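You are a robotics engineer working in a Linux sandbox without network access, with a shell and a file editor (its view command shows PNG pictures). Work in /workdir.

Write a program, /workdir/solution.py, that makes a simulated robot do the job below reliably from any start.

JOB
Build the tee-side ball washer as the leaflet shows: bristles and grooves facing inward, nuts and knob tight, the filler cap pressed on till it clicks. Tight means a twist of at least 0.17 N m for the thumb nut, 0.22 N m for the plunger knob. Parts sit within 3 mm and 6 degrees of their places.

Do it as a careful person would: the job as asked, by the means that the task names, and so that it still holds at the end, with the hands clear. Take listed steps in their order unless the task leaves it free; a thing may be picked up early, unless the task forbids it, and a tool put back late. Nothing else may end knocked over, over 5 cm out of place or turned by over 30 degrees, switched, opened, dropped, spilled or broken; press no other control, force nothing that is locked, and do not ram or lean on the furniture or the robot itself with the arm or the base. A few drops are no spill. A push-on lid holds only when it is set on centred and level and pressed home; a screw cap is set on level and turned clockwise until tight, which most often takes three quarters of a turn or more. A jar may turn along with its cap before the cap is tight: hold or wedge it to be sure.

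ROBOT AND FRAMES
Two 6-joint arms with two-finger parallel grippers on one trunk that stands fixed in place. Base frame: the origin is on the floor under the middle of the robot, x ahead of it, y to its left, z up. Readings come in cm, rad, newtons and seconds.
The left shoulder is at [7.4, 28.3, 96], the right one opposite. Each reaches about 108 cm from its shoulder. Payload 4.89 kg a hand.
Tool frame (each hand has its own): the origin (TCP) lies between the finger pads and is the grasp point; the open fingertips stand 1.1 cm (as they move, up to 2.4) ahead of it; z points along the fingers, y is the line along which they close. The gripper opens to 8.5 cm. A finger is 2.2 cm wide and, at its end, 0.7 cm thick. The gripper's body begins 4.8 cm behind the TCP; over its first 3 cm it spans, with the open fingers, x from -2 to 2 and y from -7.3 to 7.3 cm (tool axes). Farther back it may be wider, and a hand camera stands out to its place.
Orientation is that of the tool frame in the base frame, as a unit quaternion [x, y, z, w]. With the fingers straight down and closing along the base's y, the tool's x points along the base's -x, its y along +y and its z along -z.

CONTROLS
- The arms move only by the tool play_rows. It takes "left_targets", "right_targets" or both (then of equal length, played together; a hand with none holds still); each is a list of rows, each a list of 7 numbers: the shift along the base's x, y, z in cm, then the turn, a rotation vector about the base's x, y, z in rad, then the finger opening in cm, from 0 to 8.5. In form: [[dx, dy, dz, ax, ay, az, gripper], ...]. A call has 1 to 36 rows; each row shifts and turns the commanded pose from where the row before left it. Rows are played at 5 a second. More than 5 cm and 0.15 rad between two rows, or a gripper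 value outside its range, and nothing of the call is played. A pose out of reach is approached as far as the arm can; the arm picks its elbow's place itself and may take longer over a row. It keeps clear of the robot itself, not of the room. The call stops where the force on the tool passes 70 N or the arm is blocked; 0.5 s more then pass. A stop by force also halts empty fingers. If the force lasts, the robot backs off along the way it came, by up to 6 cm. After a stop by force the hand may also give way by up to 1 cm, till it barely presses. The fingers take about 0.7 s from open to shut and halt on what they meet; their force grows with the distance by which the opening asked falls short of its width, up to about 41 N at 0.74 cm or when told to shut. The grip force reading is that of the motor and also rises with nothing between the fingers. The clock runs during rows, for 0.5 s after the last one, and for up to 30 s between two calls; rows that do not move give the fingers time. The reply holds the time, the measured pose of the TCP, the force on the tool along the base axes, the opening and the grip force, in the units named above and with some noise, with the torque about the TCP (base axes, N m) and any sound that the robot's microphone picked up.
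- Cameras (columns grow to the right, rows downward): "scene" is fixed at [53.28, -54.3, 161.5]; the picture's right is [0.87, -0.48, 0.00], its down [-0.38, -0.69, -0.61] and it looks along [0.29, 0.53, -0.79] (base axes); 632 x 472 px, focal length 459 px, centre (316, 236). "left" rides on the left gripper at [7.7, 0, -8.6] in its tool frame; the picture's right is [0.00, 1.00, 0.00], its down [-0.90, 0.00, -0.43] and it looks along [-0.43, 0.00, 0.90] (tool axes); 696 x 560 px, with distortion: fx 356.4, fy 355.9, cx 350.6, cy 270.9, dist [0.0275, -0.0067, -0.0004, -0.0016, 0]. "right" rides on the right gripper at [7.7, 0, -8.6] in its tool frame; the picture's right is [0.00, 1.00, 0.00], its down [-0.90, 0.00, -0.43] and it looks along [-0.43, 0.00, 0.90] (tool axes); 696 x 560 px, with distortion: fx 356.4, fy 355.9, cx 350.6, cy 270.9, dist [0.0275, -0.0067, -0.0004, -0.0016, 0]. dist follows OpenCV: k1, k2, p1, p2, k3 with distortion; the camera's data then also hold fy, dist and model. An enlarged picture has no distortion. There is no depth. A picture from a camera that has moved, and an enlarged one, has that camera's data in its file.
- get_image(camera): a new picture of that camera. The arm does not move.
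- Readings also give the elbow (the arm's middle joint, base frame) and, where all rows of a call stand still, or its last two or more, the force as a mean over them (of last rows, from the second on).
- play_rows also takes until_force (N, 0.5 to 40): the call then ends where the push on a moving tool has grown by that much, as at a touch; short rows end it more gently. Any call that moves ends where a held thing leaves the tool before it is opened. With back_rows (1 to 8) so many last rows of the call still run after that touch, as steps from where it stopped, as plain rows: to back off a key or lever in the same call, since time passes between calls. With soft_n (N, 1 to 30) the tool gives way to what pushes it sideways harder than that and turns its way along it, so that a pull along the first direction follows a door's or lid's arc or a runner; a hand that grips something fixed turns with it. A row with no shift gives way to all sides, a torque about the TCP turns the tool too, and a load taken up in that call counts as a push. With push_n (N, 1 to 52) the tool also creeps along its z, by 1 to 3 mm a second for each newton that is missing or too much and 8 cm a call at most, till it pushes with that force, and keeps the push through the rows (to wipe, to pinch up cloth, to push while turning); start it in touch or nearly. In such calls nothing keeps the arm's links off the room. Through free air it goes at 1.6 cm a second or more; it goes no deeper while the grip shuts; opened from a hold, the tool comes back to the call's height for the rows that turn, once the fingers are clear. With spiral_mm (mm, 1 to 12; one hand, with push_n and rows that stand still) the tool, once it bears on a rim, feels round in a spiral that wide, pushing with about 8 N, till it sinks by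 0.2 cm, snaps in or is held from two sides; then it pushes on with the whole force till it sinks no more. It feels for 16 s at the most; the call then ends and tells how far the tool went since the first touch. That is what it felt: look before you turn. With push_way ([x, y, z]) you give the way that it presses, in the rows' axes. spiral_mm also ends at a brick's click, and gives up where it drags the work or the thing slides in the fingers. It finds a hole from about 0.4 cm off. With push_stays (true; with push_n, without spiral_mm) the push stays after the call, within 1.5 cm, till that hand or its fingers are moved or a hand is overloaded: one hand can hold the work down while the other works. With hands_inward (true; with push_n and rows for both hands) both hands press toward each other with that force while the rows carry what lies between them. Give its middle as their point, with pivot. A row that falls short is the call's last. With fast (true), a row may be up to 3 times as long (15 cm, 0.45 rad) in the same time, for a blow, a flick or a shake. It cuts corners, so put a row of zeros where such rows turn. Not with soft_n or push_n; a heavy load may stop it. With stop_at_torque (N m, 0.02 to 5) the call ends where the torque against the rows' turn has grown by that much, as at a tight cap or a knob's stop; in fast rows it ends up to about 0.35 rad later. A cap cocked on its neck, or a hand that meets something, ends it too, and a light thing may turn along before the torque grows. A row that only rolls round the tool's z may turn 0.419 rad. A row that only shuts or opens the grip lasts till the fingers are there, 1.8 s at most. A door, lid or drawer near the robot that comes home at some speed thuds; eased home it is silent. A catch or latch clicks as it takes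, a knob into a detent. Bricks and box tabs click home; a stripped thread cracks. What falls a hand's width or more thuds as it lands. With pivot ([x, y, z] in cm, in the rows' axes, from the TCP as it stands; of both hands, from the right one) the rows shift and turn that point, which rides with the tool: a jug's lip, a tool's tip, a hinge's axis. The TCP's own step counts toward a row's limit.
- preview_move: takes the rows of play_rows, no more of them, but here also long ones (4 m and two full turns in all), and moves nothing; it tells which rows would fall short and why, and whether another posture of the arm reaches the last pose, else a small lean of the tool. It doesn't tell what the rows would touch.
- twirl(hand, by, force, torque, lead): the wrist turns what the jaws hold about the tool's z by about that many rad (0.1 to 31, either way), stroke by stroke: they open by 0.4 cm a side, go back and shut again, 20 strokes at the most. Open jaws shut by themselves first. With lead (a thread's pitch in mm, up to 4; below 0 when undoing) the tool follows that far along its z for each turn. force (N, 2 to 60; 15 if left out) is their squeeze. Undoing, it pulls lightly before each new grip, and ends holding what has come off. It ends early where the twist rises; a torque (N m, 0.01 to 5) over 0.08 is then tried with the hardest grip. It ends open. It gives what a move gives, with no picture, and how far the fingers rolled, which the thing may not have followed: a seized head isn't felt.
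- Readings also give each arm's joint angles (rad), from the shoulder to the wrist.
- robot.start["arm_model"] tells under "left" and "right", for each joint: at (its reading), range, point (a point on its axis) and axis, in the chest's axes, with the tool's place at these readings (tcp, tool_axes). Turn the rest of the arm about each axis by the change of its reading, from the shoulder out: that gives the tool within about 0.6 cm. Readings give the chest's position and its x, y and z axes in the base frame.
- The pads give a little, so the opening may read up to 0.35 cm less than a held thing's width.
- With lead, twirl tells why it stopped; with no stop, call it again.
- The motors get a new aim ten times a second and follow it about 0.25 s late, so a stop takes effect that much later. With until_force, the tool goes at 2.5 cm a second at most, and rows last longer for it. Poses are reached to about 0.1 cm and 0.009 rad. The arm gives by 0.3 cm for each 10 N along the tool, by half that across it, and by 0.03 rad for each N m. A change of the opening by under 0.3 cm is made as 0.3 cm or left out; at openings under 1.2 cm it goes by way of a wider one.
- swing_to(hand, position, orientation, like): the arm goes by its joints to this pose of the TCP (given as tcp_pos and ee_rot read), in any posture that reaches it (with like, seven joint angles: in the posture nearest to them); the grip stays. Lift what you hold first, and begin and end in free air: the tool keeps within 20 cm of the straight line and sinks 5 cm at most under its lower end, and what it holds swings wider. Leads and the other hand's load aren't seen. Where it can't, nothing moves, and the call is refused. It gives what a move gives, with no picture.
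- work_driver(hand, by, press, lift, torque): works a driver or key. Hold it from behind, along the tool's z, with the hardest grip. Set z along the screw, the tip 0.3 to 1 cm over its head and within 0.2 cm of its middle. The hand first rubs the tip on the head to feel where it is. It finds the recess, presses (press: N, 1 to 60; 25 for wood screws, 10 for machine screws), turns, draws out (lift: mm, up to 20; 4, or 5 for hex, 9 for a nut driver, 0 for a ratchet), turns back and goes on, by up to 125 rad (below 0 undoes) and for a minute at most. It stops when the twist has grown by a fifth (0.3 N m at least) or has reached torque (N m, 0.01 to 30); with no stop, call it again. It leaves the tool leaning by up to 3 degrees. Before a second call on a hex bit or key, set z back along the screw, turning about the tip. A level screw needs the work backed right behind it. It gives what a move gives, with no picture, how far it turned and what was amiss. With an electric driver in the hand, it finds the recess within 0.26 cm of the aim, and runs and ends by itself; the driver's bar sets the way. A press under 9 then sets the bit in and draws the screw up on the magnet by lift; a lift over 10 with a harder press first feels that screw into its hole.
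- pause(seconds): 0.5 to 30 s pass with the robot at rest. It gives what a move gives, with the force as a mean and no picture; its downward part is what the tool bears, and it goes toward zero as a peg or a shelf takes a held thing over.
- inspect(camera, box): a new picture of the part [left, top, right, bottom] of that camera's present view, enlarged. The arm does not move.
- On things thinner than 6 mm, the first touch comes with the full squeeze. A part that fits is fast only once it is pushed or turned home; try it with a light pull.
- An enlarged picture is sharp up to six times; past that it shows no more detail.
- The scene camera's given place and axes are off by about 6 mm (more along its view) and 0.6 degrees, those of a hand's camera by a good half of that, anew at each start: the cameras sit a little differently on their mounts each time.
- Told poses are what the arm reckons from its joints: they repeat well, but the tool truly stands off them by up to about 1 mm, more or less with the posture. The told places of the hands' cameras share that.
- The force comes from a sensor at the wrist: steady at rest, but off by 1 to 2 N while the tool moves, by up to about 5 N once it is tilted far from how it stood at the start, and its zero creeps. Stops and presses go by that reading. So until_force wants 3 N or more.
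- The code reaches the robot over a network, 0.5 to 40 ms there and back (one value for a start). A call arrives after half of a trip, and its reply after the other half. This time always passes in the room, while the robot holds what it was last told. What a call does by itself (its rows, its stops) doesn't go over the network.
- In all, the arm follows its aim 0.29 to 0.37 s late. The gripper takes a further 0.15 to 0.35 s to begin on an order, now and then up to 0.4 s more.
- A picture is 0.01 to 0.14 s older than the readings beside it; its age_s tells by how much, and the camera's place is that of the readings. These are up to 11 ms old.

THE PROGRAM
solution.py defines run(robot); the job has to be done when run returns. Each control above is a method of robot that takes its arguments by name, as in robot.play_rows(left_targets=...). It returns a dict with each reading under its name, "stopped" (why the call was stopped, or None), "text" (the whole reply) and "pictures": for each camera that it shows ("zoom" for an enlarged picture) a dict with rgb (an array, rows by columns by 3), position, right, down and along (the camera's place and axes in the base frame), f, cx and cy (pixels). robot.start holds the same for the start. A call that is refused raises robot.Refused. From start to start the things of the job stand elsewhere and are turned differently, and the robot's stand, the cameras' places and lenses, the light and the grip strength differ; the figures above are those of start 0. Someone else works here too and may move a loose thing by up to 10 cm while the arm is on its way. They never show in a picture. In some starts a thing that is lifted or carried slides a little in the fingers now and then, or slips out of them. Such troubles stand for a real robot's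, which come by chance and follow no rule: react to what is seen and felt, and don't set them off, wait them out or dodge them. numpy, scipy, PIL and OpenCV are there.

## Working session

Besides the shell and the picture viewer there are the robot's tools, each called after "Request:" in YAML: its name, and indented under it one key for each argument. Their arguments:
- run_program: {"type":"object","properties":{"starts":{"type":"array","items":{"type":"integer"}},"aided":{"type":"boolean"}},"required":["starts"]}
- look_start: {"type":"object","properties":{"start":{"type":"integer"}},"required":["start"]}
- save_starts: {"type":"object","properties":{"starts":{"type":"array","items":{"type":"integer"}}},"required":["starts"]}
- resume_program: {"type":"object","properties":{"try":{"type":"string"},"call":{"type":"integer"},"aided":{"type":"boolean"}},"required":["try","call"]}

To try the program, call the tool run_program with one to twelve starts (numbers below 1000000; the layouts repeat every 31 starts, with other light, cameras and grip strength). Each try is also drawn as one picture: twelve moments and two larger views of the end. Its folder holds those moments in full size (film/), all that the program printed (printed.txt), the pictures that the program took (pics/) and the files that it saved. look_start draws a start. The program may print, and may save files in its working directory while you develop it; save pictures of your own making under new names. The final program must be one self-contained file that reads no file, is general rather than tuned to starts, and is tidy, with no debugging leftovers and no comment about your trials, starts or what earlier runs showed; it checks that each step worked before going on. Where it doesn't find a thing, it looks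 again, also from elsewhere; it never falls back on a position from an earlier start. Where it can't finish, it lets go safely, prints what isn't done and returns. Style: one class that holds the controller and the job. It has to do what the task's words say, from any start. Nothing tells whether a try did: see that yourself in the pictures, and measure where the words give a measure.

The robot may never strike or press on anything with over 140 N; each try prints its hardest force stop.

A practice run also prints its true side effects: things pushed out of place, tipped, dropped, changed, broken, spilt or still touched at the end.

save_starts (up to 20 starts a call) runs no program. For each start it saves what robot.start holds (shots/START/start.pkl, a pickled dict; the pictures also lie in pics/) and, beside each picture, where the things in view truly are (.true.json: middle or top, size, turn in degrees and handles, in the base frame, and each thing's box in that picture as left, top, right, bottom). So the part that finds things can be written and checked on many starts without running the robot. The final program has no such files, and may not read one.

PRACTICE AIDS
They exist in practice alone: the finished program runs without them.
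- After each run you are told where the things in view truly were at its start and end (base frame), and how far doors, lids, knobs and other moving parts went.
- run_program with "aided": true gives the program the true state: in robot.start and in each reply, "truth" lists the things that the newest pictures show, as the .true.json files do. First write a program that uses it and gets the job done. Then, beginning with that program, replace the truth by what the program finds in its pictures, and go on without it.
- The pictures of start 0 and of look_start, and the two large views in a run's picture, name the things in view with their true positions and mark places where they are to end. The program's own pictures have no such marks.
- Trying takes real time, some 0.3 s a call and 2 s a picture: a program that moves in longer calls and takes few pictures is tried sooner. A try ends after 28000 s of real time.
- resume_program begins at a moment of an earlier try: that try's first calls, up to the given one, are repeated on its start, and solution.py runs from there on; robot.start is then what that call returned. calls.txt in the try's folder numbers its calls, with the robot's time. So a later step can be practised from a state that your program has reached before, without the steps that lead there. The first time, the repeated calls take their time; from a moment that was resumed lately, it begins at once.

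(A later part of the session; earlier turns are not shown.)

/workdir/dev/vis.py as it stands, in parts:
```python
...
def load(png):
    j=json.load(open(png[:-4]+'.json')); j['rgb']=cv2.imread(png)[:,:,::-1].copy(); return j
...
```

```bash
cd /workdir && cat src/n_job.py
```

```text
    # ------------------------------------------------------------ taking and setting down

    def grip_holds(self, hand):
        return -0.6 < self.read(hand, 'opening') - hand.held.hold.width < 0.3

    def take(self, thing, pick):
        """Looks once more from just above a thing, grips it and lifts it."""
        hand, shape, name = pick.hand, MODELS[thing.kind], PARTS[thing.kind].name
        top = apply(thing.pose, shape.corners)[:, 2].max()
        back = np.clip(top - pick.tool[2, 3] + 3.5, 3.5, 6.0)
        self.travel(hand, shifted(pick.tool, -back * pick.tool[:3, 2]), pick.opening)
        view = self.look(hand, apply(thing.pose, shape.middle), shape.radius + 1.0)
        seen = fit([view], thing.kind, thing.pose, (0.15, 0.15, 0.02, 0.015, 0.015, 0.04), FINE, self.others(thing))
        if seen.found < 0.55:
            raise RuntimeError(f'the {name} is not where it was')
        goal, thing.pose = seen.pose @ inverse(thing.pose) @ pick.tool, seen.pose
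        near = shifted(goal, -1.0 * goal[:3, 2])
        self.move(hand, line(self.tool(hand), near, 0.5) + line(near, goal, 0.35) + [goal], until_force=7)
        self.aim(hand, goal)
        self.move(hand, [], 0)
        thing.in_hand = thing.as_taken = gripped(thing.kind, inverse(self.tool(hand)) @ thing.pose, pick.hold)
        thing.hold, thing.state, hand.held = pick.hold, 'held', thing
        if not self.grip_holds(hand):
            self.let_go(hand, 'loose', pick.opening - pick.hold.width)
            raise RuntimeError(f'the fingers have no good hold of the {name}')
        self.move(hand, line(self.tool(hand), shifted(self.tool(hand), Z * pick.rise), 1.0))

    def aim(self, hand, goal, point=(0, 0, 0), within=0.055):
        """Brings a point of the tool frame to its place as closely as the arm can."""
        for _ in range(3):
            T = self.tool(hand)
            off = apply(goal, point) - apply(T, point)
            if np.linalg.norm(turn_between(T, goal)) > 0.012:
                self.move(hand, line(T, goal) + [goal])
            elif abs(off).max() > within:
                self.move(hand, [shifted(T, off)] * 2)
            else:
                break

    def measure_load(self, hand):
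        """Finds how the held thing sits between the pads."""
        thing, T = hand.held, self.tool(hand)
        shape, start = MODELS[thing.kind], T @ thing.as_taken
        view = self.look(hand, apply(start, shape.middle), shape.radius + 1.2)
        view.hidden.pop()
        pivot = apply(start, thing.hold.at)

        def attempt(guess, spread, reaches):
            return fit([view], thing.kind, guess, spread, reaches, self.others(), T[:3, :3], pivot)

        best = attempt(start, (0.15, 0.1, 0.01, 0.005, 0.004 * shape.radius, 0.015), FINE)
        if best.found < 0.85:
            for along, ahead, tip in [(x, z, t) for x in (0, -0.6, 0.6) for z in (0, 0.6) for t in (0, -0.15, 0.15)]:
                guess = shifted(turned(start, T[:3, 1] * tip, pivot), T[:3, :3] @ (along, 0, ahead))
                other = attempt(guess, (0.4, 0.1, 0.3, 0.015, 0.12, 0.015), (0.6, 0.4) + FINE)
                if other.found > best.found + 0.1:
                    best, thing.as_taken = other, inverse(T) @ other.pose
        if best.found < 0.45 or not self.grip_holds(hand):
            raise RuntimeError(f'the {PARTS[thing.kind].name} does not sit well in the hand')
        thing.in_hand = inverse(T) @ best.pose

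    def let_go(self, hand, state, margin, back=3.0):
        """Opens the fingers a little and draws them off the thing."""
        thing, T = hand.held, self.tool(hand)
        thing.pose, thing.state, hand.held = T @ thing.in_hand, state, None
        self.play(hand, [], thing.hold.width + margin)
        self.move(hand, line(self.tool(hand), shifted(self.tool(hand), -back * T[:3, 2]), 1.0))

    def free_spots(self, thing, keep_free=None):
        """Clear places on the bench within easy reach, each with a cost, the best first."""
        radius, taken = np.hypot(*np.sort(MODELS[thing.kind].half)[1:]), np.zeros(CELLS, bool)
        taken[tuple(place_cell(self.cloud([thing])).T)] = True
        if keep_free is not None:
            taken |= keep_free
        room, inside = (CELL * cv2.distanceTransform(mask.astype(np.uint8), cv2.DIST_L2, 5)
                        for mask in (~taken, self.bench.top))
        cells = np.argwhere((room > radius + 1.2) & (inside > radius + 3))
        cells = cells[(cells % 8 == 0).all(1)]
        places, where = cell_place(cells), tuple(cells.T)
        cost = 0.4 * (radius + 5 - room[where]).clip(0) + 0.3 * (radius + 7 - inside[where]).clip(0)
        cost += 0.3 * (radius + 17 - np.linalg.norm(places - self.tub.pose[:2, 3], axis=1)).clip(0)
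        cost += 0.06 * np.linalg.norm(places - thing.pose[:2, 3], axis=1)
        workers = [hand for hand in self.hands if self.works_at(hand, self.tub.pose[:2, 3])] or self.hands
        cost += np.min([np.linalg.norm(places - hand.base[:2], axis=1) - 85 for hand in workers], 0).clip(0)
        spots = []
        for k in np.argsort(cost):
            if len(spots) < 40 and all(np.linalg.norm(places[k] - place) > 4 for place, _ in spots):
                spots.append((places[k], cost[k]))
        return spots

    def set_down(self, hand, keep_free=None):
        """Sets the held thing down on a clear place, upright if the grip allows it."""
        thing = hand.held
        thing.pose = self.tool(hand) @ thing.in_hand
        way = parking(hand, thing.kind, thing.in_hand, thing.hold, thing.pose, self.free_spots(thing, keep_free),
                      self.cloud())
        if way is None:
            raise RuntimeError(f'there is no place to set the {PARTS[thing.kind].name} down')
        goal = shifted(way.rest, Z * way.lift) @ inverse(thing.in_hand)
        self.travel(hand, shifted(goal, Z * 2.0))
        near = shifted(goal, Z * 0.6)
        self.play(hand, line(self.tool(hand), near, 0.5) + line(near, goal, 0.1), until_force=3)
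        self.let_go(hand, 'loose', 1.2, 4.0)
        thing.pose = way.rest

    def bring_near(self, thing, keep_free=None):
        """Moves a thing to where it is easier to take, and turns it nearer to upright."""
        spots, cloud, rest = self.free_spots(thing, keep_free), self.cloud(), self.cloud([thing])
        pick = picks(self.hands, thing, cloud, lambda hand, in_hand, grasp, budget:
                     parking(hand, thing.kind, in_hand, grasp.hold, thing.pose, spots, rest, budget))
        if pick is None:
            raise RuntimeError(f'neither hand can take the {PARTS[thing.kind].name}')
        self.take(thing, pick)
        self.measure_load(pick.hand)
        self.set_down(pick.hand, keep_free)

    # ------------------------------------------------------------ the tub

    def works_at(self, hand, place):
        return np.linalg.norm(place - hand.base[:2]) < 81

    def best_stand(self):
        """The best place for the tub within the arms' reach, and the loose things in its way."""
        here, best = self.tub.pose[:2, 3], None
        loose = [thing for thing in self.things if thing.state == 'loose']
        fixed = tuple(place_cell(self.cloud([self.tub, *loose])).T)
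        cells = [tuple(place_cell(apply(thing.pose, MODELS[thing.kind].cloud)).T) for thing in loose]
        top = morph(self.bench.top, cv2.MORPH_ERODE, 3.0)
        for place in [here, *(np.array((x, y)) for x in np.arange(66, 88, 1.5) for y in np.arange(-12, 28, 1.5))]:
            far = [max(0.0, np.linalg.norm(place - hand.base[:2]) - 80) for hand in self.hands]
            cost = 3 * far[0] + min(1.5 * far[1], 7.0)
            if place is not here:
                cost += 2.5 + 0.08 * np.linalg.norm(place - here)
            if (far[0] > 1 and place is not here) or (best and cost > best.cost):
                continue
            in_way = []
            if place is not here:
                swept = footprint(self.tub.pose, place, 1.5)
                if swept[fixed].any() or (swept & ~top).any():
                    continue
                swept = footprint(self.tub.pose, place, 3.5)
                in_way = [thing for thing, where in zip(loose, cells) if swept[where].any()]
                cost += 1.5 * len(in_way) + swept[fixed].any()
            if best is None or cost < best.cost:
                best = Record(place=place, in_way=in_way, cost=cost)
        return best

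    def draw_tub(self, place):
        """Pinches a wall of the tub and slides it over the bench."""
        hand, T, way = self.left, self.tub.pose, np.r_[place - self.tub.pose[:2, 3], 0]
        cloud, options = self.cloud([self.tub]), []
        for side in (1, -1):
            for lean in (0, -10, 10, -20, 20, -28, 28):
                for facing in (1, -1):
                    z = pose(turn=Y * np.radians(lean))[:3, :3] @ -Z
                    G = T @ frame(np.array([0, side * 3.93, FLANGE - 0.8]) - 0.3 * z, z, facing * Y)
                    poses = [G, shifted(G, way), shifted(G, -5 * G[:3, 2])]
                    if all(reaches(hand, P, 0.3) and clearance(hand, P, gripper_boxes(4.6), cloud)[0] > 1 for P in poses):
                        options.append((abs(lean) / 5 - side * T[:3, 1] @ unit(way) + abs(roll_of(hand, G)) / 4, G))
        if not options:
            raise RuntimeError('the tub is out of reach')
        G = min(options, key=lambda option: option[0])[1]
        self.travel(hand, shifted(G, -7 * G[:3, 2]), 4.6)
        self.examine(hand)
        G = self.tub.pose @ inverse(T) @ G
        self.move(hand, line(self.tool(hand), G, 0.5), until_force=8)
        self.move(hand, [], 0)
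        stopped = self.play(hand, line(self.tool(hand), shifted(self.tool(hand), way), 0.5), until_force=25)
        self.set_tub(shifted(self.tub.pose, (self.tool(hand)[:3, 3] - G[:3, 3]) * (1, 1, 0)))
        self.play(hand, [], 4.6)
        self.move(hand, line(self.tool(hand), shifted(self.tool(hand), -6 * G[:3, 2]), 1.0))
        self.calibrate(hand)
        if stopped:
            raise RuntimeError('the tub did not slide freely')

    def fitted(self, kind):
        return next((thing for thing in self.things if thing.kind == kind and thing.state == 'fitted'), None)

    def examine(self, hand):
        """A picture of the washer's top; its place is brought up to date from the tub or, later, the cover."""
        view = self.look(hand, apply(self.tub.pose, Z * FLANGE), 10.0)
        lead = self.fitted('cover') if self.covered else self.tub
        seen = fit([view], lead.kind, lead.pose, (0.3, 0.3, 0.04, 0.002, 0.002, 0.03), (0.4,) + FINE,
                   self.others(lead))
        if seen.found < 0.55:
            raise RuntimeError('the tub is not where it was')
        T = seen.pose @ inverse(lead.pose) @ self.tub.pose
        top = apply(T, Z * (FLANGE + 2 * self.covered))
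        self.set_tub(level(top[0], top[1], BENCH, yaw_of(T)))
        return view

    def bring_tub_near(self):
        for _ in range(8):
            stand = self.best_stand()
            if np.linalg.norm(stand.place - self.tub.pose[:2, 3]) < 1.0:
                return
            if stand.in_way:
                thing = stand.in_way[0]
                if self.locate(thing):
                    self.bring_near(thing, footprint(self.tub.pose, stand.place, 6.0))
                else:
                    self.take_stock(self.wide_views())
            else:
                self.draw_tub(stand.place)

    # ------------------------------------------------------------ fitting

    def fetch(self, kind, seat):
        """Takes a part in a grip with which it can be put on its seat; tells with which hand."""
        for _ in range(6):
            thing = self.find(kind)
            cloud, rest = self.cloud(), self.cloud([thing])
            pick = picks(self.hands, thing, cloud, lambda hand, in_hand, grasp, budget:
                         None if PARTS[kind].round and grasp.aside else
                         placing(hand, kind, in_hand, grasp.hold, self.tub.pose @ seat, rest, budget))
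            if pick:
                self.take(thing, pick)
                return pick.hand
            self.bring_near(thing)
        raise RuntimeError(f'no grip is found for the {PARTS[kind].name}')

    def seated(self, view, thing):
        """The pose of a part that is down on its seat, where it has some play; None if it doesn't show."""
        seen = fit([view], thing.kind, self.tub.pose @ thing.seat, (0.1, 0.1, 1e-3, 1e-4, 1e-4, 0.05), FINE,
                   self.others(thing))
        return seen.pose if seen.found > 0.6 else None

    def seat_in(self, view, kind, seat):
        """Where a seat truly is, given the play of the part that carries it."""
        T, base = self.tub.pose @ seat, self.fitted(PARTS[kind].base)
        seen = None if base is None else self.seated(view, base)
        if seen is not None:
            carried = seen @ inverse(base.seat) @ seat
            T = shifted(T, (carried - T)[:3, 3].clip(-0.2, 0.2) * (1, 1, 0))
        return T

    def line_up(self, hand, seat):
        """Brings the held part over its seat; tells its pose when seated and the height at which to let go."""
        thing, part = hand.held, PARTS[hand.held.kind]
        rise = part.entry - seat[2, 3]

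        def plan(T):
            way = placing(hand, thing.kind, thing.in_hand, thing.hold, T, self.cloud())
            if way is None:
                raise RuntimeError(f'the {part.name} cannot be put in as it is held')
            return way

        self.measure_load(hand)
        hover = shifted(plan(self.tub.pose @ seat).seat, Z * (rise + 2.5)) @ inverse(thing.in_hand)
        aside = apply(thing.in_hand, MODELS[thing.kind].corners)[:, 0].max() * (part.lean < 50)
        top = max(0.0, self.height() - part.entry - 1.0)
        self.travel(hand, drawn_in(hand, shifted(hover, Z * top - aside * unit(hover[:3, 0] * (1, 1, 0)))))
        self.measure_load(hand)
        way = plan(self.seat_in(self.examine(hand), thing.kind, seat))
        thing.seat = seat
        self.go(hand, shifted(way.seat, Z * (rise + 1.2)) @ inverse(thing.in_hand))
        return way

    def height(self):
        """The height of the washer as it stands."""
        return max(apply(thing.pose, MODELS[thing.kind].corners)[:, 2].max() for thing in self.things
                   if thing.state == 'fitted' or thing is self.tub) - BENCH

    def sink(self, hand, depth, force, step=0.1):
        """Lowers a hand till it meets a force; tells whether it did."""
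        T = self.tool(hand)
        stopped = self.play(hand, line(T, shifted(T, -Z * depth), step), until_force=force)
        if hand.held and not self.grip_holds(hand):
            raise RuntimeError(f'the {PARTS[hand.held.kind].name} has left the hand')
        return bool(stopped)

    def slip_on(self, hand, way):
        """Lowers the held part into its slot or on to its stud, trying around the aim if it bears on the rim."""
        thing, part = hand.held, PARTS[hand.held.kind]
        rise = BENCH + part.entry - way.seat[2, 3]
        foot = thing.in_hand[:3, 3]
        if way.seat[2, 2] < 0:
            foot = apply(thing.in_hand, 2 * MODELS[thing.kind].middle)
        offsets = sorted(((x, y) for x in range(-3, 4) for y in range(-3, 4)), key=lambda p: np.hypot(*p))[:21]
        for offset in offsets:
            home = shifted(way.seat, way.seat[:3, :2] @ offset * 0.1) @ inverse(thing.in_hand)
            self.aim(hand, shifted(home, Z * (rise + 0.5)), foot)
            start = self.tool(hand)
            if not self.sink(hand, 0.5 + part.bite, 5):
                return
            self.move(hand, [start])
        raise RuntimeError(f'the {part.name} does not go on')

    def put_on(self, kind, seat):
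        """Fetches a part, unless a hand has it already, and lets it down on its seat."""
        hand = next((hand for hand in self.hands if hand.held), None) or self.fetch(kind, seat)
        thing, part = hand.held, PARTS[kind]
        way = self.line_up(hand, seat)
        self.slip_on(hand, way)
        depth = (self.tool(hand) - shifted(way.seat, Z * way.height) @ inverse(thing.in_hand))[2, 3]
        self.sink(hand, depth, *((10, 0.5) if depth > 3 else (5, 0.15)))
        self.let_go(hand, 'fitted', 0.7)
        thing.pose = self.tub.pose @ seat
        return thing

    # ------------------------------------------------------------ driving home

    def stand_over(self, at, opening):
        """Takes a hand to a little above a place on the washer, fingers down; tells which hand."""
        cloud, boxes = self.cloud(), gripper_boxes(opening)
        for hand in sorted(self.hands, key=lambda hand: np.linalg.norm(self.tool(hand)[:3, 3] - at)):
            roll = np.clip(roll_of(hand, self.tool(hand)), -2.8, 2.8)
            for rise in np.arange(4.5, 12):
                T = rolled(hand, at + Z * rise, -Z, roll)
                if reaches(hand, T) and min(clearance(hand, T, boxes, cloud)) > 1.2:
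                    self.travel(hand, T, opening)
                    return hand
        raise RuntimeError('the washer is out of reach')

    def gauge(self, hand, thing):
        """Measures a part that was put on; tells how far its highest side stands above its seat."""
        part, shape = PARTS[thing.kind], MODELS[thing.kind]
        view = self.examine(hand)
        seat = self.seat_in(view, thing.kind, thing.seat)
        others = self.others(thing)
        spread = (0.04, 0.04, 0.5, *[0.002 if part.round or part.lean > 50 else 0.03] * 2, 0.05)
        best = None
        for height in np.arange(0, part.entry - thing.seat[2, 3] + 0.2, 0.4):
            seen = fit([view], thing.kind, shifted(seat, Z * height), spread, FINE, others)
            if best is None or seen.evidence > best.evidence:
                best = seen
            if best.found > 0.85:
                break
        if best.found < 0.55:
            self.forget(thing)
            raise RuntimeError(f'the {part.name} is not on its seat')
        height = max(((best.pose - seat) @ (x, y, 0, 1))[2] for x, y in part.presses)
        down = self.seated(view, thing) if height < 0.25 else None
        thing.pose = best.pose if down is None else down
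        return height

    def top_of(self, thing):
        return apply(thing.pose, Z * 2 * MODELS[thing.kind].middle[2])

    def press(self, thing, force):
        """Presses on the highest side of a part with the shut fingers."""
        points = [apply(thing.pose, (x, y, 0)) for x, y in PARTS[thing.kind].presses]
        at, own = max(points, key=lambda point: point[2]), apply(thing.pose, MODELS[thing.kind].cloud)
        at[2] = own[np.linalg.norm((own - at)[:, :2], axis=1) < 0.8, 2].max()
        hand = self.stand_over(at, 0)
        start, cloud, boxes = self.tool(hand), self.cloud([thing]), gripper_boxes(0)
        poses = [rolled(hand, at + Z * (fingertip(0) + 0.6), -Z, roll) for roll in np.linspace(-2.8, 2.8, 15)]
        goal = max(poses, key=lambda T: clearance(hand, shifted(T, -Z), boxes, cloud, 0.8)[0]
                   - 0.02 * abs(roll_of(hand, T) - roll_of(hand, start)))
        self.go(hand, shifted(goal, Z * (start - goal)[2, 3]))
        self.move(hand, line(self.tool(hand), goal, 0.5), until_force=8)
        self.aim(hand, goal)
        self.sink(hand, thing.pose[2, 3] - BENCH - thing.seat[2, 3] + 1.0 + 0.04 * force, force)
        self.move(hand, line(self.tool(hand), shifted(self.tool(hand), Z * 3), 1.0))

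    def press_home(self, thing):
        """Sees to it that a part is down on its seat; the cap has to click."""
        cap, clicks = thing.kind == 'cap', self.clicks
        for tried, force in enumerate((28, 40, 40, None) if cap else (10, 20, 20, None)):
            height = self.gauge(self.stand_over(self.top_of(thing), 5.0), thing)
            if height < (0.28 if tried else 0.16) and (not cap or self.clicks > clicks or force is None):
                return
            if force:
                self.press(thing, force)
        thing.state = 'loose'
        raise RuntimeError(f'the {PARTS[thing.kind].name} does not go home')

    def screw_down(self, thing):
        """Turns a nut or the knob down its thread till it is tight."""
        part, hold = PARTS[thing.kind], PARTS[thing.kind].grips[0]
        hand, tight = self.stand_over(self.top_of(thing), hold.width + 1.4), False
        for _ in range(8):
            height = self.gauge(hand, thing)
            if tight and height < 0.2:
                return
            at = apply(thing.pose, hold.at) + Z * (fingertip(hold.width) - hold.depth + 0.15)
            goal = rolled(hand, at, -Z, roll_of(hand, self.tool(hand)))
            self.move(hand, line(self.tool(hand), goal, 0.4) + [goal], until_force=7)
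            self.aim(hand, goal)
            self.reading = self.robot.twirl(hand=hand.name, by=15.0, force=15, torque=part.torque,
                                            lead=10 * part.pitch)
            tight = 'torque asked' in str(self.reading['stopped'])
            self.move(hand, line(self.tool(hand), shifted(self.tool(hand), Z * 2.0), 1.0), hold.width + 1.4)
        raise RuntimeError(f'the {part.name} does not come tight')

    def fit_part(self, kind, seat):
        thing = next((thing for thing in self.things if thing.state == 'fitted' and thing.seat is seat), None)
        thing = thing or self.put_on(kind, seat)
        if PARTS[kind].pitch:
            self.screw_down(thing)
        else:
            self.press_home(thing)
        self.covered |= kind == 'cover'
```

```bash
cd /workdir && cat src/o_run.py; echo ------; cat dev/tail.py; echo ------; cat dev/full.py; echo -----; cat dev/sub.py dev/L dev/sum.py; ls dev
```

```text
    # ------------------------------------------------------------ mishaps

    def back_off(self, hand):
        """Takes a hand up and away from whatever it is at; what it has lost is to be sought anew."""
        thing = hand.held
        self.play(hand, [])
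        if thing and self.read(hand, 'opening') < 0.3:
            hand.held = None
            if thing.seat is None:
                self.forget(thing)
            else:
                thing.pose, thing.state = self.tub.pose @ thing.seat, 'fitted'
        T = self.tool(hand)
        if hand.held:
            low = apply(T @ thing.in_hand, MODELS[thing.kind].corners)[:, 2].min()
            rise = 2.0 if thing.seat is None else max(0.0, BENCH + self.height() + 2.0 - low)
            self.play(hand, line(T, shifted(T, Z * rise), 0.5), until_force=20)
            thing.seat = None
        elif self.room(hand, T, gripper_boxes(WIDE), self.cloud()) < 2.2:
            if self.read(hand, 'opening') > hand.opening + 0.2:
                self.play(hand, [], self.read(hand, 'opening') + 0.8)
            self.play(hand, line(T, shifted(T, -4 * T[:3, 2]), 0.5), until_force=15)

    def follow(self, views, stand):
        """Brings the place of the tub or of the brush block up to date, with what stands in it."""
        riding = 'fitted' if stand is self.tub else 'racked'
        riders = [thing for thing in self.things if thing.state == riding]
        seen = fit(views, stand.kind, stand.pose, ON_BENCH, (0.4, 0.3, 0.2), self.others(stand))
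        if seen.found > 0.5 and np.linalg.norm((seen.pose - stand.pose)[:3, 3]) < 0.5:
            return
        T = self.standing(views, stand.kind, [t for t in self.others(stand, *riders) if t.state != 'loose'], 0.3)
        if T is None:
            return
        T = min((T, T @ level(0, 0, 0, 180)), key=lambda T: np.linalg.norm(turn_between(stand.pose, T)))
        self.carry(stand, riders, T)
        at = apply(T, Z * 2 * MODELS[stand.kind].middle[2])
        close = self.close_views(self.nearer_hand(at), at, 13, without=[stand, *riders])
        self.carry(stand, riders, fit(close, stand.kind, T, ON_BENCH, (1.0, 0.7, 0.5, 0.35) + FINE,
                                      self.others(stand)).pose)

    def recover(self, keep):
        """Frees the hands after a mishap, save of a part to be kept, and looks at everything anew."""
        for hand in self.hands:
            self.back_off(hand)
        if self.block is None or self.block.kind == 'rack':
            return
        views = self.wide_views()
        self.follow(views, self.tub)
        self.follow(views, self.block)
        self.take_stock(views)
        for hand in self.hands:
            if hand.held and hand.held.kind != keep:
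                self.set_down(hand)

    def persist(self, step, kind=None, *arguments):
        """Does a step, and does it again after a mishap."""
        trouble = None
        for attempt in range(8):
            try:
                if trouble:
                    self.recover(kind if attempt % 2 else None)
                return step(kind, *arguments) if kind else step()
            except (RuntimeError, self.robot.Refused) as error:
                trouble = error
                print(f'Trouble: {error}')
        raise RuntimeError(trouble)

    # ------------------------------------------------------------ the job

    def build(self):
        done = 0
        try:
            self.persist(self.get_bearings)
            self.persist(self.bring_tub_near)
            for kind, seat in STEPS:
                self.persist(self.fit_part, kind, seat)
                done += 1
            print('The ball washer is built.')
        except RuntimeError as error:
            print(f'Giving up: {error}. Not done: ' + ', '.join(PARTS[kind].name for kind, _ in STEPS[done:]) + '.')
        for hand in self.hands:
            self.withdraw(hand)

    def withdraw(self, hand):
        """Leaves a hand empty and clear of the work."""
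        for step in (self.back_off, lambda hand: hand.held and self.set_down(hand), self.park):
            try:
                step(hand)
            except (RuntimeError, self.robot.Refused) as error:
                print(f'Trouble: {error}')


def run(robot):
    Washer(robot).build()
------


# ================= dev tail
import pickle, time, traceback, json
np.set_printoptions(precision=3, suppress=True, linewidth=200)
T0 = time.time()
LOG = open('log.txt', 'w')
def log(*a):
    print(f'[{W.robot.n} {W.reading["clock"]:.0f}s/{time.time()-T0:.0f}]', *a, file=LOG, flush=True)
def ps(T): return f"{T[:3,3].round(2)} yaw {yaw_of(T):.1f} tilt {angle(T[:3,2],Z):.1f}"
def fs(r): return 'None' if r is None else f"{ps(r.pose)} found {r.found:.2f} n {r.count} cr {r.creases:.2f} ev {r.evidence:.2f} ov {getattr(r,'overlap',0):.2f}"
def extra(r):
    t = ' | '.join(l for l in r['text'].split('\n') if l and not l.startswith(('left', 'right', 'clock', 'chest', 'truth', 'picture')))
    if 'changed by as much as was asked' in t: t = t[:17] + ' TOUCH ' + ' '.join(t.split('|')[1:])
    return t[:500]
def state(hand):
    r = W.reading; h = hand.name
    return f"{r[h+'_tcp_pos']} F {r[h+'_force']} T {r[h+'_ft_torque']} op {r[h+'_opening']} gf {r[h+'_grip_force']} {extra(r)}"
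class Proxy:
    def __init__(s, robot, n): s.r = robot; s.n = n; s.start = robot.start; s.Refused = robot.Refused; s.truth = {}
    def __getattr__(s, name):
        f = getattr(s.r, name)
        def g(**kw):
            out = f(**kw); s.n += 1
            opts = {k: v for k, v in kw.items() if not k.endswith('targets')}
            if name in ('inspect', 'get_image'):
                if out.get('truth'): s.truth = out['truth']
            elif out.get('stopped') or (opts and 'until_force' not in opts) or extra(out):
                W.reading = out
                h = kw.get('hand') or ('left' if 'left_targets' in kw else 'right')
                log('   >', name.replace('play_rows', 'rows'), h[0], *(f'{k}={v}' for k, v in opts.items() if k != 'hand'), state(W.left if h == 'left' else W.right))
            return out
        return g
def save_state(tag):
    d = {k: v for k, v in W.__dict__.items() if k not in ('robot', 'reading')}
    pickle.dump((d, W.reading | {'pictures': None}), open(f'state_{W.robot.n}.pkl', 'wb')); log('SAVED', tag)
def wrap(name, before=None, after=None):
    f = getattr(Washer, name)
    def g(self, *a, **k):
        if before: before(self, *a, **k)
        t = time.process_time()
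        try: r = f(self, *a, **k)
        except Exception as e:
            log('   EXC in', name, repr(e)); raise
        if after: after(self, r, time.process_time() - t, *a, **k)
        return r
    setattr(Washer, name, g)
_fit = fit
VIEWS = []
def fit(views, kind, T, *a, **k):
    r = _fit(views, kind, T, *a, **k)
    if len(views) == 1 and not (len(a) > 3 and a[1][0] > 0.5):
        log('   fit', kind, views[0].n, f'{r.pose[:3,3].round(2)} y{yaw_of(r.pose):.1f} f{r.found:.2f} n{r.count} d', (r.pose[:3, 3] - T[:3, 3]).round(2), np.degrees(turn_between(T, r.pose)).round(1))
        pickle.dump(([(v.n, v.mount, v.hidden) for v in views], kind, T, a, k, r), open(f'fit_{views[-1].n}_{kind}.pkl', 'wb'))
    return r
_recognise = recognise
def recognise(views, kind, *a, **k):
    t = time.process_time(); r = _recognise(views, kind, *a, **k)
    if not k.get('quick'):
        log('   recognise', kind, [v.n for v in views], fs(r), f'{time.process_time()-t:.1f}s')
        pickle.dump(([(v.n, v.mount, v.hidden) for v in views], kind, None, a, k, r), open(f'rec_{views[-1].n}_{kind}.pkl', 'wb'))
    return r
def _tag(self, r, t, *a, **k): r.n = self.robot.n
wrap('look', after=_tag)
wrap('calibrate', after=lambda s, r, t, hand, *a: log('calibrate', hand.name, fs(r), hand.mount.error[:3, 3], turn_between(np.eye(4), hand.mount.error) * 1000))
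def _stock(s, r, t, views):
    pickle.dump(([(v.n, v.mount, v.hidden) for v in views], s.things, s.bench), open(f'stock_{s.robot.n}.pkl', 'wb'))
    log(f'stock {t:.1f}s', [v.n for v in views], '; '.join(f"{x.kind} {apply(x.pose, MODELS[x.kind].middle).round(1)} {yaw_of(x.pose):.0f}/{angle(x.pose[:3,2],Z):.0f}" for x in s.things if x.state in ('loose', 'standing')))
wrap('take_stock', after=_stock)
def begin(robot, resume=None):
    global W
    if resume:
        W = Washer.__new__(Washer); d, reading = pickle.load(open(resume, 'rb')); W.__dict__.update(d)
        W.robot = Proxy(robot, int(resume.split('_')[-1][:-4])); W.reading = reading; relink(W)
    else:
        W = Washer(Proxy(robot, 0))
    return W
def _pick(r):
    return 'None' if r is None else f"{r.hand.name} tool {ps(r.tool)} w {r.hold.width} op {r.opening} cost {r.cost:.1f} then {({k:(ps(v) if np.ndim(v)==2 else round(float(v),2)) for k,v in vars(r.then).items()})}"
_picks = picks
def picks(hands, thing, *a):
    t = time.process_time(); r = _picks(hands, thing, *a); log('  picks', thing.kind, _pick(r), f'{time.process_time()-t:.1f}s'); return r
wrap('take', after=lambda s, r, t, thing, pick: log('  took', thing.kind, state(pick.hand)))
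wrap('measure_load', after=lambda s, r, t, hand: log('  in_hand', hand.held.in_hand[:3, 3], np.degrees(hand.held.in_hand[:3, 2]).round(1), 'op', s.read(hand, 'opening')))
wrap('best_stand', after=lambda s, r, t: log('stand', s.tub.pose[:2, 3], '->', r.place, [x.kind for x in r.in_way], f'cost {r.cost:.1f} {t:.1f}s'))

KIND={'washer tub':'tub','lid gasket':'gasket','washer cover':'cover','splash bumper':'bumper','thumb nut':'nut','plunger knob':'knob','ball paddle':'paddle','guide rail':'rail','brush strip':'strip','filler cap':'cap'}
def true_off(kind, T):
    c = apply(T, MODELS[kind].middle)
    ts = [t for t in W.robot.truth if KIND.get(t['name']) == kind] if isinstance(W.robot.truth, list) else []
    if not ts: return ''
    t = min(ts, key=lambda t: np.linalg.norm(t['centre'] - c))
    return f"TRUE-EST {(t['centre'] - c).round(2)} yaw {t['yaw']} tilt {t['tilt']} (est {yaw_of(T):.1f} {angle(T[:3,2],Z):.1f})"
wrap('measure_load', after=lambda s, r, t, hand: log('   load', true_off(hand.held.kind, s.tool(hand) @ hand.held.in_hand)))
wrap('gauge', after=lambda s, r, t, hand, thing: log(f'  gauge {thing.kind} {r:.2f}', true_off(thing.kind, thing.pose)))
wrap('fit_part', before=lambda s, kind, seat: log('STEP', kind), after=lambda s, r, t, kind, seat: save_state('done ' + kind))
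wrap('fetch', after=lambda s, r, t, *a: save_state('fetched'))
wrap('put_on', after=lambda s, r, t, *a: save_state('put on'))
wrap('get_bearings', after=lambda s, r, t: save_state('bearings'))
wrap('bring_tub_near', after=lambda s, r, t: save_state('near'))
wrap('recover', before=lambda s, keep: (log('TROUBLE', LAST[0][-300:]), save_state('trouble')))
LAST = ['']
for _n in ('fit_part', 'get_bearings', 'bring_tub_near', 'recover'):
    def _mk(f):
        def g(*a, **k):
            try: return f(*a, **k)
            except Exception as e: LAST[0] = repr(e) + ' @ ' + ' < '.join(x.name for x in traceback.extract_tb(e.__traceback__)[::-1] if x.name != 'g'); raise
        return g
    setattr(Washer, _n, _mk(getattr(Washer, _n)))
def relink(w):
    for t in w.things:
        if getattr(t, 'seat', None) is not None or t.state == 'fitted':
            ref = t.seat if getattr(t, 'seat', None) is not None else inverse(w.tub.pose) @ t.pose
            t.seat = min((s for k, s in STEPS if k == t.kind), key=lambda s: np.linalg.norm(s[:3, 3] - ref[:3, 3]))
        else: t.seat = None
        if t.kind == 'block': w.block = t
    w.__dict__.setdefault('clicks', 0); w.__dict__.setdefault('covered', bool(w.fitted('cover')))
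def steps(w, which):
    try:
        for k in which: w.persist(w.fit_part, *STEPS[k])
    except Exception: log(traceback.format_exc())
------
def run(robot):
    w=begin(robot)
    try: w.build()
    except Exception: log(traceback.format_exc()); print('CRASH')
-----
def sub(f,a,b):
    f='/workdir/'+f; s=open(f).read(); assert s.count(a)==1,(f,s.count(a),a); open(f,'w').write(s.replace(a,b))
def swap(f,a,b,new):
    f='/workdir/'+f; s=open(f).read(); i=s.index(a); j=s.index(b,i+1) if b else len(s); open(f,'w').write(s[:i]+new+s[j:])
A,B,C,D,P,M,N,O='src/a_geometry.py src/b_vision.py src/c_find.py src/d_arm.py src/e_plan.py src/m_core.py src/n_job.py src/o_run.py'.split()
#!/bin/bash
awk -v a=$2 -v b=$3 '{n=substr($1,2)+0} n>=a&&n<=b' /workdir/runs/$1*/log.txt | grep -v "SAVED\|EXC in" | sed -E 's/^\[([0-9]+) [0-9]+s\/[0-9]+\] +/\1 /; s/  +/ /g; s/([0-9]\.[0-9]{3})[0-9]+/\1/g' | cut -c1-${4:-190}
import sys,re,glob
for d in sorted(sum([glob.glob(a) for a in sys.argv[1:]],[])):
    out=[];cur=None
    for l in open(d+'/log.txt'):
        m=re.match(r'\[(\d+) (\d+)s/(\d+)\]\s+(.*)',l)
        if not m: continue
        n,t,rt,s=m.groups()
        if s.startswith('STEP'):
            cur=[s[5:8],0,'',0,0]; out.append(cur)
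        elif s.startswith('TROUBLE'): out.append(f'!{n}'); 
        elif cur:
            if 'until_force=5' in s and 'TOUCH' in s: cur[1]+=1
            if s.startswith('gauge'): cur[2]=s.split()[2]
            if s.startswith('took'): cur[3]+=1
            if s.startswith('> twirl'): cur[4]+=1
    print(d[5:],f'{t}s/{rt}',' '.join(c if isinstance(c,str) else c[0]+(f'x{c[3]}' if c[3]>1 else '')+(f'p{c[1]}' if c[1] else '')+(f't{c[4]}' if c[4] else '')+(f'({c[2]})' if c[2] and abs(float(c[2]))>0.12 else '') for c in out)[:420])
L
a.png
b.png
base0.py
build.sh
fit0.py
full.py
l0.png
l1.png
l2.png
l3.png
lib.py
loads.py
m0.png
m1.png
m2.png
m9.pkl
mont.py
sift_cal.py
sub.py
sum.py
t1.py
t2.py
t3.py
t4.py
t5.py
t6.py
t7.py
tail.py
truth.py
u1.py
u2.py
u3.py
u4.py
v1.py
v10.py
v11.py
v12.py
v13.py
v2.py
v3.py
v4.py
v5.py
v6.py
v7.py
v8.py
v9.py
vis.py
x1.py
x2.py
x3.py
x4.py
x5.py
x_survey.py
```

```bash
cd /workdir && python dev/sum.py 'runs/021*'; grep -h "TROUBLE" runs/021_start*/log.txt | cut -c1-220 | head -40; cat dev/lib.py dev/v9.py dev/v11.py; ls runs/021_start0 | head -8; ls shots | wc -l
```

```text
021_start0 834s/938 str str str str rai rai padp21 !310 pad !320 pad !367 pad !404 pad !436 pad !468 pad !500 pad
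021_start1 1922s/2866 str str(0.13) str str rai rai pad gas covp3 nutp1t3 nutp1t3 nutp1t5 nutp1t4 capp4 bumx2 knop1t3
021_start2 1722s/2336 str str str str rai rai pad gas cov nutp1t3 nutp1t3 nutp1t3 nut !387 nut !397 nutp1t3 cap(0.15) bum knox2p1t3
021_start3 1599s/2267 str str str str rai rai pad gas cov nutp1t3 nutp1t3 nutp1t3 nutp1t3 cap bum knop1t3
021_start4 1686s/2317 str str str str rai rai(0.18) pad gas cov nutp1t3(0.13) nutp1t3 nutp5t3(0.15) nutp1t3 cap bum knop1t3
021_start5 711s/748 !40 str(-0.20) str(-0.21) str str rai rai pad gas(0.19) !239 gas !250 gas !283 gas !315 gas !347 gas !379 gas !411 gas
021_start6 1678s/2347 str str str str rai(-0.16) rai pad(-0.21) gas cov nutp1t3 nutp1t3 nutp1t3 nut !343 nutx3p1t3 capx2p1 bum knop1t3(-0.18)
021_start7 2410s/2604 str str(0.20) str str rai(0.19) rai pad gas(0.15) cov nutp1t3(0.17) nutp1t3 nutx2p5t3 nutx6 !484 nutx6 !585 nutx6 !687 nutx6 !786 nutx6 !884 nutx6 !979 nutx6 !1077 nutx6
021_start8 1674s/2250 str str(0.13) str str rai rai(0.21) pad gas cov nutp1t3(0.18) nutp1t3(0.16) nutp1t3(0.15) nutp1t3 capx2 bum knop1t3
021_start9 2004s/2907 str str str(0.15) str rai rai(0.14) pad gas cov(0.13) nutp4t3 nutp1t3 nutp1t5 nutp1t3 capx2(0.13) bum knox6p1t3
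[310 495s/538] TROUBLE RuntimeError('the paddle does not go on') @ slip_on < put_on < fit_part
[320 503s/556] TROUBLE RuntimeError('the paddle does not sit well in the hand') @ measure_load < line_up < put_on < fit_part
[367 582s/639] TROUBLE RuntimeError('the paddle is not to be seen') @ find < fetch < put_on < fit_part
[404 642s/710] TROUBLE RuntimeError('the paddle is not to be seen') @ find < fetch < put_on < fit_part
[436 690s/769] TROUBLE RuntimeError('the paddle is not to be seen') @ find < fetch < put_on < fit_part
[468 740s/828] TROUBLE RuntimeError('the paddle is not to be seen') @ find < fetch < put_on < fit_part
[500 787s/883] TROUBLE RuntimeError('the paddle is not to be seen') @ find < fetch < put_on < fit_part
[387 1132s/1393] TROUBLE RuntimeError('the right hand has no free way') @ route < go < travel < set_down < bring_near < fetch < put_on < fit_part
[397 1144s/1409] TROUBLE RuntimeError('the thumb nut cannot be put in as it is held') @ plan < line_up < put_on < fit_part
[40 83s/94] TROUBLE RuntimeError('the cover is not where it was') @ take < bring_near < bring_tub_near
[239 441s/424] TROUBLE RuntimeError('the right hand fell short') @ go < travel < stand_over < press < press_home < fit_part
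[250 457s/447] TROUBLE RuntimeError('the gasket is not on its seat') @ gauge < press_home < fit_part
[283 499s/496] TROUBLE RuntimeError('the gasket is not to be seen') @ find < fetch < put_on < fit_part
[315 541s/546] TROUBLE RuntimeError('the gasket is not to be seen') @ find < fetch < put_on < fit_part
[347 583s/597] TROUBLE RuntimeError('the gasket is not to be seen') @ find < fetch < put_on < fit_part
[379 625s/648] TROUBLE RuntimeError('the gasket is not to be seen') @ find < fetch < put_on < fit_part
[411 668s/698] TROUBLE RuntimeError('the gasket is not to be seen') @ find < fetch < put_on < fit_part
[343 1056s/1384] TROUBLE RuntimeError('stopped in row 3 (right hand): the held thing left the tool; the commanded pose is now the measured one') @ move < take < fetch < put_on < fit_part
[484 1308s/1615] TROUBLE RuntimeError('no grip is found for the thumb nut') @ fetch < put_on < fit_part
[585 1469s/1748] TROUBLE RuntimeError('no grip is found for the thumb nut') @ fetch < put_on < fit_part
[687 1632s/1882] TROUBLE RuntimeError('no grip is found for the thumb nut') @ fetch < put_on < fit_part
[786 1791s/2028] TROUBLE RuntimeError('no grip is found for the thumb nut') @ fetch < put_on < fit_part
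[884 1948s/2172] TROUBLE RuntimeError('no grip is found for the thumb nut') @ fetch < put_on < fit_part
[979 2102s/2317] TROUBLE RuntimeError('no grip is found for the thumb nut') @ fetch < put_on < fit_part
[1077 2260s/2464] TROUBLE RuntimeError('no grip is found for the thumb nut') @ fetch < put_on < fit_part
import glob,json,sys,time,pickle
src=''.join(open(f).read() for f in sorted(glob.glob('/workdir/src/[a-y]_*.py')))
exec(compile(src,'main','exec'))
np.set_printoptions(precision=3,suppress=True,linewidth=170)
def loadpic(png):
    j=json.load(open(png[:-4]+'.json')); j['rgb']=cv2.imread(png)[:,:,::-1].copy(); return j
def overlay(view,items,k=1,others=()):
    im=cv2.resize(view.levels[0].astype(np.uint8)[:,:,::-1],None,fx=k,fy=k,interpolation=cv2.INTER_CUBIC)
    for kind,T in items:
        e,o=visible_edges(view,kind,T,others)
        for u,oo in zip((project(view,apply(T,e[:,0]))+.5)*k-.5,o):
            cv2.circle(im,(int(u[0]*16),int(u[1]*16)),18,(255,0,255) if oo else (255,255,0),-1,cv2.LINE_AA,4)
    return im
def mont(ims,cols,name,scale=1):
    ims=[cv2.resize(i,None,fx=scale,fy=scale,interpolation=cv2.INTER_AREA if scale<1 else cv2.INTER_CUBIC) for i in ims]
    h=max(i.shape[0] for i in ims);w=max(i.shape[1] for i in ims)
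    M=np.zeros((((len(ims)+cols-1)//cols)*h,cols*w,3),np.uint8)
    for k,i in enumerate(ims): M[(k//cols)*h:(k//cols)*h+i.shape[0],(k%cols)*w:(k%cols)*w+i.shape[1]]=i
    cv2.imwrite(name,M)
def truth(s):
    seen={}
    for c in ['scene','left','right']:
        for t in json.load(open(f'/workdir/shots/{s%31}/pics/000_{c}.true.json'))['things']:
            seen.setdefault((t['name'],tuple(t['centre'])),t)
    return list(seen.values())
def ps(T): return f"{T[:3,3]} yaw {yaw_of(T):.2f} tilt {angle(T[:3,2],Z):.2f}"
CC=dict(green=(0,200,0),red=(0,0,255),brass=(0,255,255),black=(255,0,255),wood=(30,70,140),white=(255,255,255),blue=(255,128,0),bench=(70,70,70))
def classimg(v):
    c=colours_of(v); return np.clip(sum(c[k][...,None]*np.array(x) for k,x in CC.items()),0,255).astype(np.uint8)
KIND={'washer tub':'tub','lid gasket':'gasket','washer cover':'cover','splash bumper':'bumper','thumb nut':'nut','plunger knob':'knob','ball paddle':'paddle','guide rail':'rail','brush strip':'strip','filler cap':'cap'}
def survey_set(run):
    M=[Record(error=np.eye(4)),Record(error=np.eye(4))]
    V=[make_view(loadpic(f),M[i%2]) for i,f in enumerate(sorted(glob.glob(f'{run}/pics/*zoom.png'))[:4])]
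    for v in V: v.hidden=[([convex(c) for c in gripper_boxes(8.5).corners[5:]],v.told@inverse(CAMERA),0.06)]
    for k in (0,1): M[k].bench=np.mean([bench_colour(v) for v in V[k::2]],0)
    return V
def getview(run,n,mount,hidden):
    v=make_view(loadpic(f'{run}/pics/{n:03d}_zoom.png'),mount); v.hidden=hidden; v.n=n; return v
def getrec(f):
    run=f.rsplit('/',1)[0]; vs,kind,T,a,k,r=pickle.load(open(f,'rb'))
    return [getview(run,*x) for x in vs],kind,T,a,k,r
def crop(im,view,kind,T,k=1,m=1.25):
    uv=(project(view,apply(T,MODELS[kind].corners))+.5)*k; c=(uv.min(0)+uv.max(0))/2; r=(uv.max(0)-uv.min(0)).max()/2*m
    return cv2.warpAffine(im,np.c_[np.eye(2)*r/160,c-r],(320,320),flags=cv2.INTER_LINEAR|cv2.WARP_INVERSE_MAP)
def tile(view,kind,T,others=(),size=320,m=1.25):
    uv=project(view,apply(T,MODELS[kind].corners)); c=(uv.min(0)+uv.max(0))/2; r=(uv.max(0)-uv.min(0)).max()/2*m; k=size/2/r
    im=cv2.warpAffine(view.levels[0].astype(np.uint8)[:,:,::-1],np.c_[np.eye(2)/k,c-r],(size,size),flags=cv2.INTER_CUBIC|cv2.WARP_INVERSE_MAP)
    e,o=visible_edges(view,kind,T,others)
    for u,oo in zip((project(view,apply(T,e[:,0]))-c+r)*k,o): cv2.circle(im,(int(u[0]*16),int(u[1]*16)),14,(255,0,255) if oo else (255,255,0),-1,cv2.LINE_AA,4)
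    cv2.putText(im,f'{getattr(view,"n","")} {kind}',(3,14),0,.5,(255,255,255)); return im
def fs(r): return 'None' if r is None else f"{ps(r.pose)} found {r.found:.2f} n {r.count} cr {r.creases:.2f} ev {r.evidence:.2f} ov {getattr(r,'overlap',0):.2f}"
def picfile(run,n):
    calls=[int(l.split()[0]) for l in open(f'{run}/calls.txt') if l.split()[-1]=='inspect']
    fs_=sorted(glob.glob(f'{run}/pics/*_zoom.png'),key=lambda f:int(f.split('/')[-1].split('_')[0]))
    return fs_[calls.index(n)-len(calls)]
def getview(run,n,mount,hidden):
    v=make_view(loadpic(picfile(run,n)),mount); v.hidden=hidden; v.n=n; return v
exec(open('/workdir/dev/lib.py').read())
ims=[]
for f in sys.argv[1:]:
    V,kind,T,a,k,r=getrec(f)
    for v in V: ims.append(tile(v,kind,r.pose,size=400,m=1.5))
mont(ims,min(4,len(ims)),'pics/m.png')
exec(open('/workdir/dev/lib.py').read())
for f in sorted(sum([glob.glob(x) for x in sys.argv[1:]],[])):
    V,kind,T,a,k,r=getrec(f); t=time.time(); r2=recognise(V,kind,*a,**k)
    print(f[5:-4],'|',fs(r2),f'{time.time()-t:.1f}s')
calls.txt
film
film.png
fit_101_strip.pkl
fit_101_tub.pkl
fit_103_strip.pkl
fit_110_strip.pkl
fit_112_strip.pkl
31
```

```bash
cd /workdir && python - <<'E'
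import json,glob
for s in range(31):
    fs=glob.glob(f'shots/{s}/**/*scene*.true.json',recursive=True)
    if not fs: print(s,'none'); continue
    d=json.load(open(fs[0]))
    if s==0: print(type(d), (d if isinstance(d,list) else list(d.items()))[:2])
    break
E
```

```text
<class 'dict'> [('time_s', 0.0), ('things', [{'name': 'washer tub', 'centre': [86.9, 20.0, 81.5], 'size': [15.0, 12.0, 15.1], 'yaw': 177.0, 'tilt': 0, 'foot_top_z': [74.0, 89.1], 'box': [258, 137, 329, 223]}, {'name': 'brush strip', 'centre': [73.8, 47.2, 80.4], 'size': [2.2, 2.2, 11.6], 'yaw': -91.0, 'tilt': 1, 'foot_top_z': [74.6, 86.2], 'box': [196, 116, 208, 147]}, {'name': 'brush strip', 'centre': [73.7, 42.2, 80.4], 'size': [2.2, 2.2, 11.6], 'yaw': -91.0, 'tilt': 1, 'foot_top_z': [74.6, 86.2], 'box': [203, 127, 214, 158]}, {'name': 'brush strip', 'centre': [73.6, 37.2, 80.4], 'size': [2.2, 2.2, 11.6], 'yaw': -91.0, 'tilt': 1, 'foot_top_z': [74.6, 86.2], 'box': [209, 138, 222, 169]}, {'name': 'brush strip', 'centre': [73.6, 32.2, 80.4], 'size': [2.2, 2.2, 11.6], 'yaw': -91.0, 'tilt': 1, 'foot_top_z': [74.6, 86.2], 'box': [216, 150, 231, 181]}, {'name': 'guide rail', 'centre': [66.1, 48.3, 80.4], 'size': [1.6, 2.2, 11.6], 'yaw': -91.0, 'tilt': 0, 'foot_top_z': [74.6, 86.2], 'box': [165, 124, 177, 154]}, {'name': 'guide rail', 'centre': [66.1, 43.8, 80.4], 'size': [1.6, 2.2, 11.6], 'yaw': -91.0, 'tilt': 0, 'foot_top_z': [74.6, 86.2], 'box': [170, 134, 185, 164]}, {'name': 'ball paddle', 'centre': [65.9, 34.8, 82.8], 'size': [6.0, 1.0, 16.3], 'yaw': -91.0, 'tilt': 0, 'foot_top_z': [74.6, 90.9], 'box': [179, 142, 200, 190]}, {'name': 'lid gasket', 'centre': [91.7, -8.9, 74.9], 'size': [13.6, 10.9, 0.4], 'yaw': 9.0, 'tilt': 6, 'foot_top_z': [74.0, 75.8], 'box': [335, 243, 408, 300]}, {'name': 'washer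 cover', 'centre': [66.5, -2.6, 75.6], 'size': [13.6, 10.9, 3.2], 'yaw': -31.0, 'tilt': 0, 'foot_top_z': [74.0, 77.2], 'box': [224, 274, 291, 322]}, {'name': 'splash bumper', 'centre': [87.6, -28.9, 75.4], 'size': [7.6, 2.8, 0.9], 'yaw': -62.0, 'tilt': 0, 'foot_top_z': [75.0, 75.9], 'box': [390, 335, 430, 365]}, {'name': 'thumb nut', 'centre': [82.0, 4.8, 74.5], 'size': [2.3, 2.3, 1.1], 'yaw': -100.0, 'tilt': 0, 'foot_top_z': [74.0, 75.1], 'box': [300, 241, 310, 251]}, {'name': 'thumb nut', 'centre': [96.2, -26.6, 74.5], 'size': [2.3, 2.3, 1.1], 'yaw': -97.0, 'tilt': 0, 'foot_top_z': [74.0, 75.1], 'box': [430, 317, 442, 329]}, {'name': 'thumb nut', 'centre': [62.9, 17.8, 74.5], 'size': [2.3, 2.3, 1.1], 'yaw': -54.0, 'tilt': 0, 'foot_top_z': [74.0, 75.1], 'box': [206, 235, 215, 245]}, {'name': 'thumb nut', 'centre': [71.1, -26.5, 75.5], 'size': [2.3, 2.3, 1.1], 'yaw': -78.0, 'tilt': 0, 'foot_top_z': [75.0, 76.1], 'box': [326, 373, 338, 386]}, {'name': 'plunger knob', 'centre': [76.1, -37.0, 76.0], 'size': [3.9, 3.9, 4.1], 'yaw': -62.0, 'tilt': 0, 'foot_top_z': [74.0, 78.1], 'box': [375, 402, 397, 425]}])]
```

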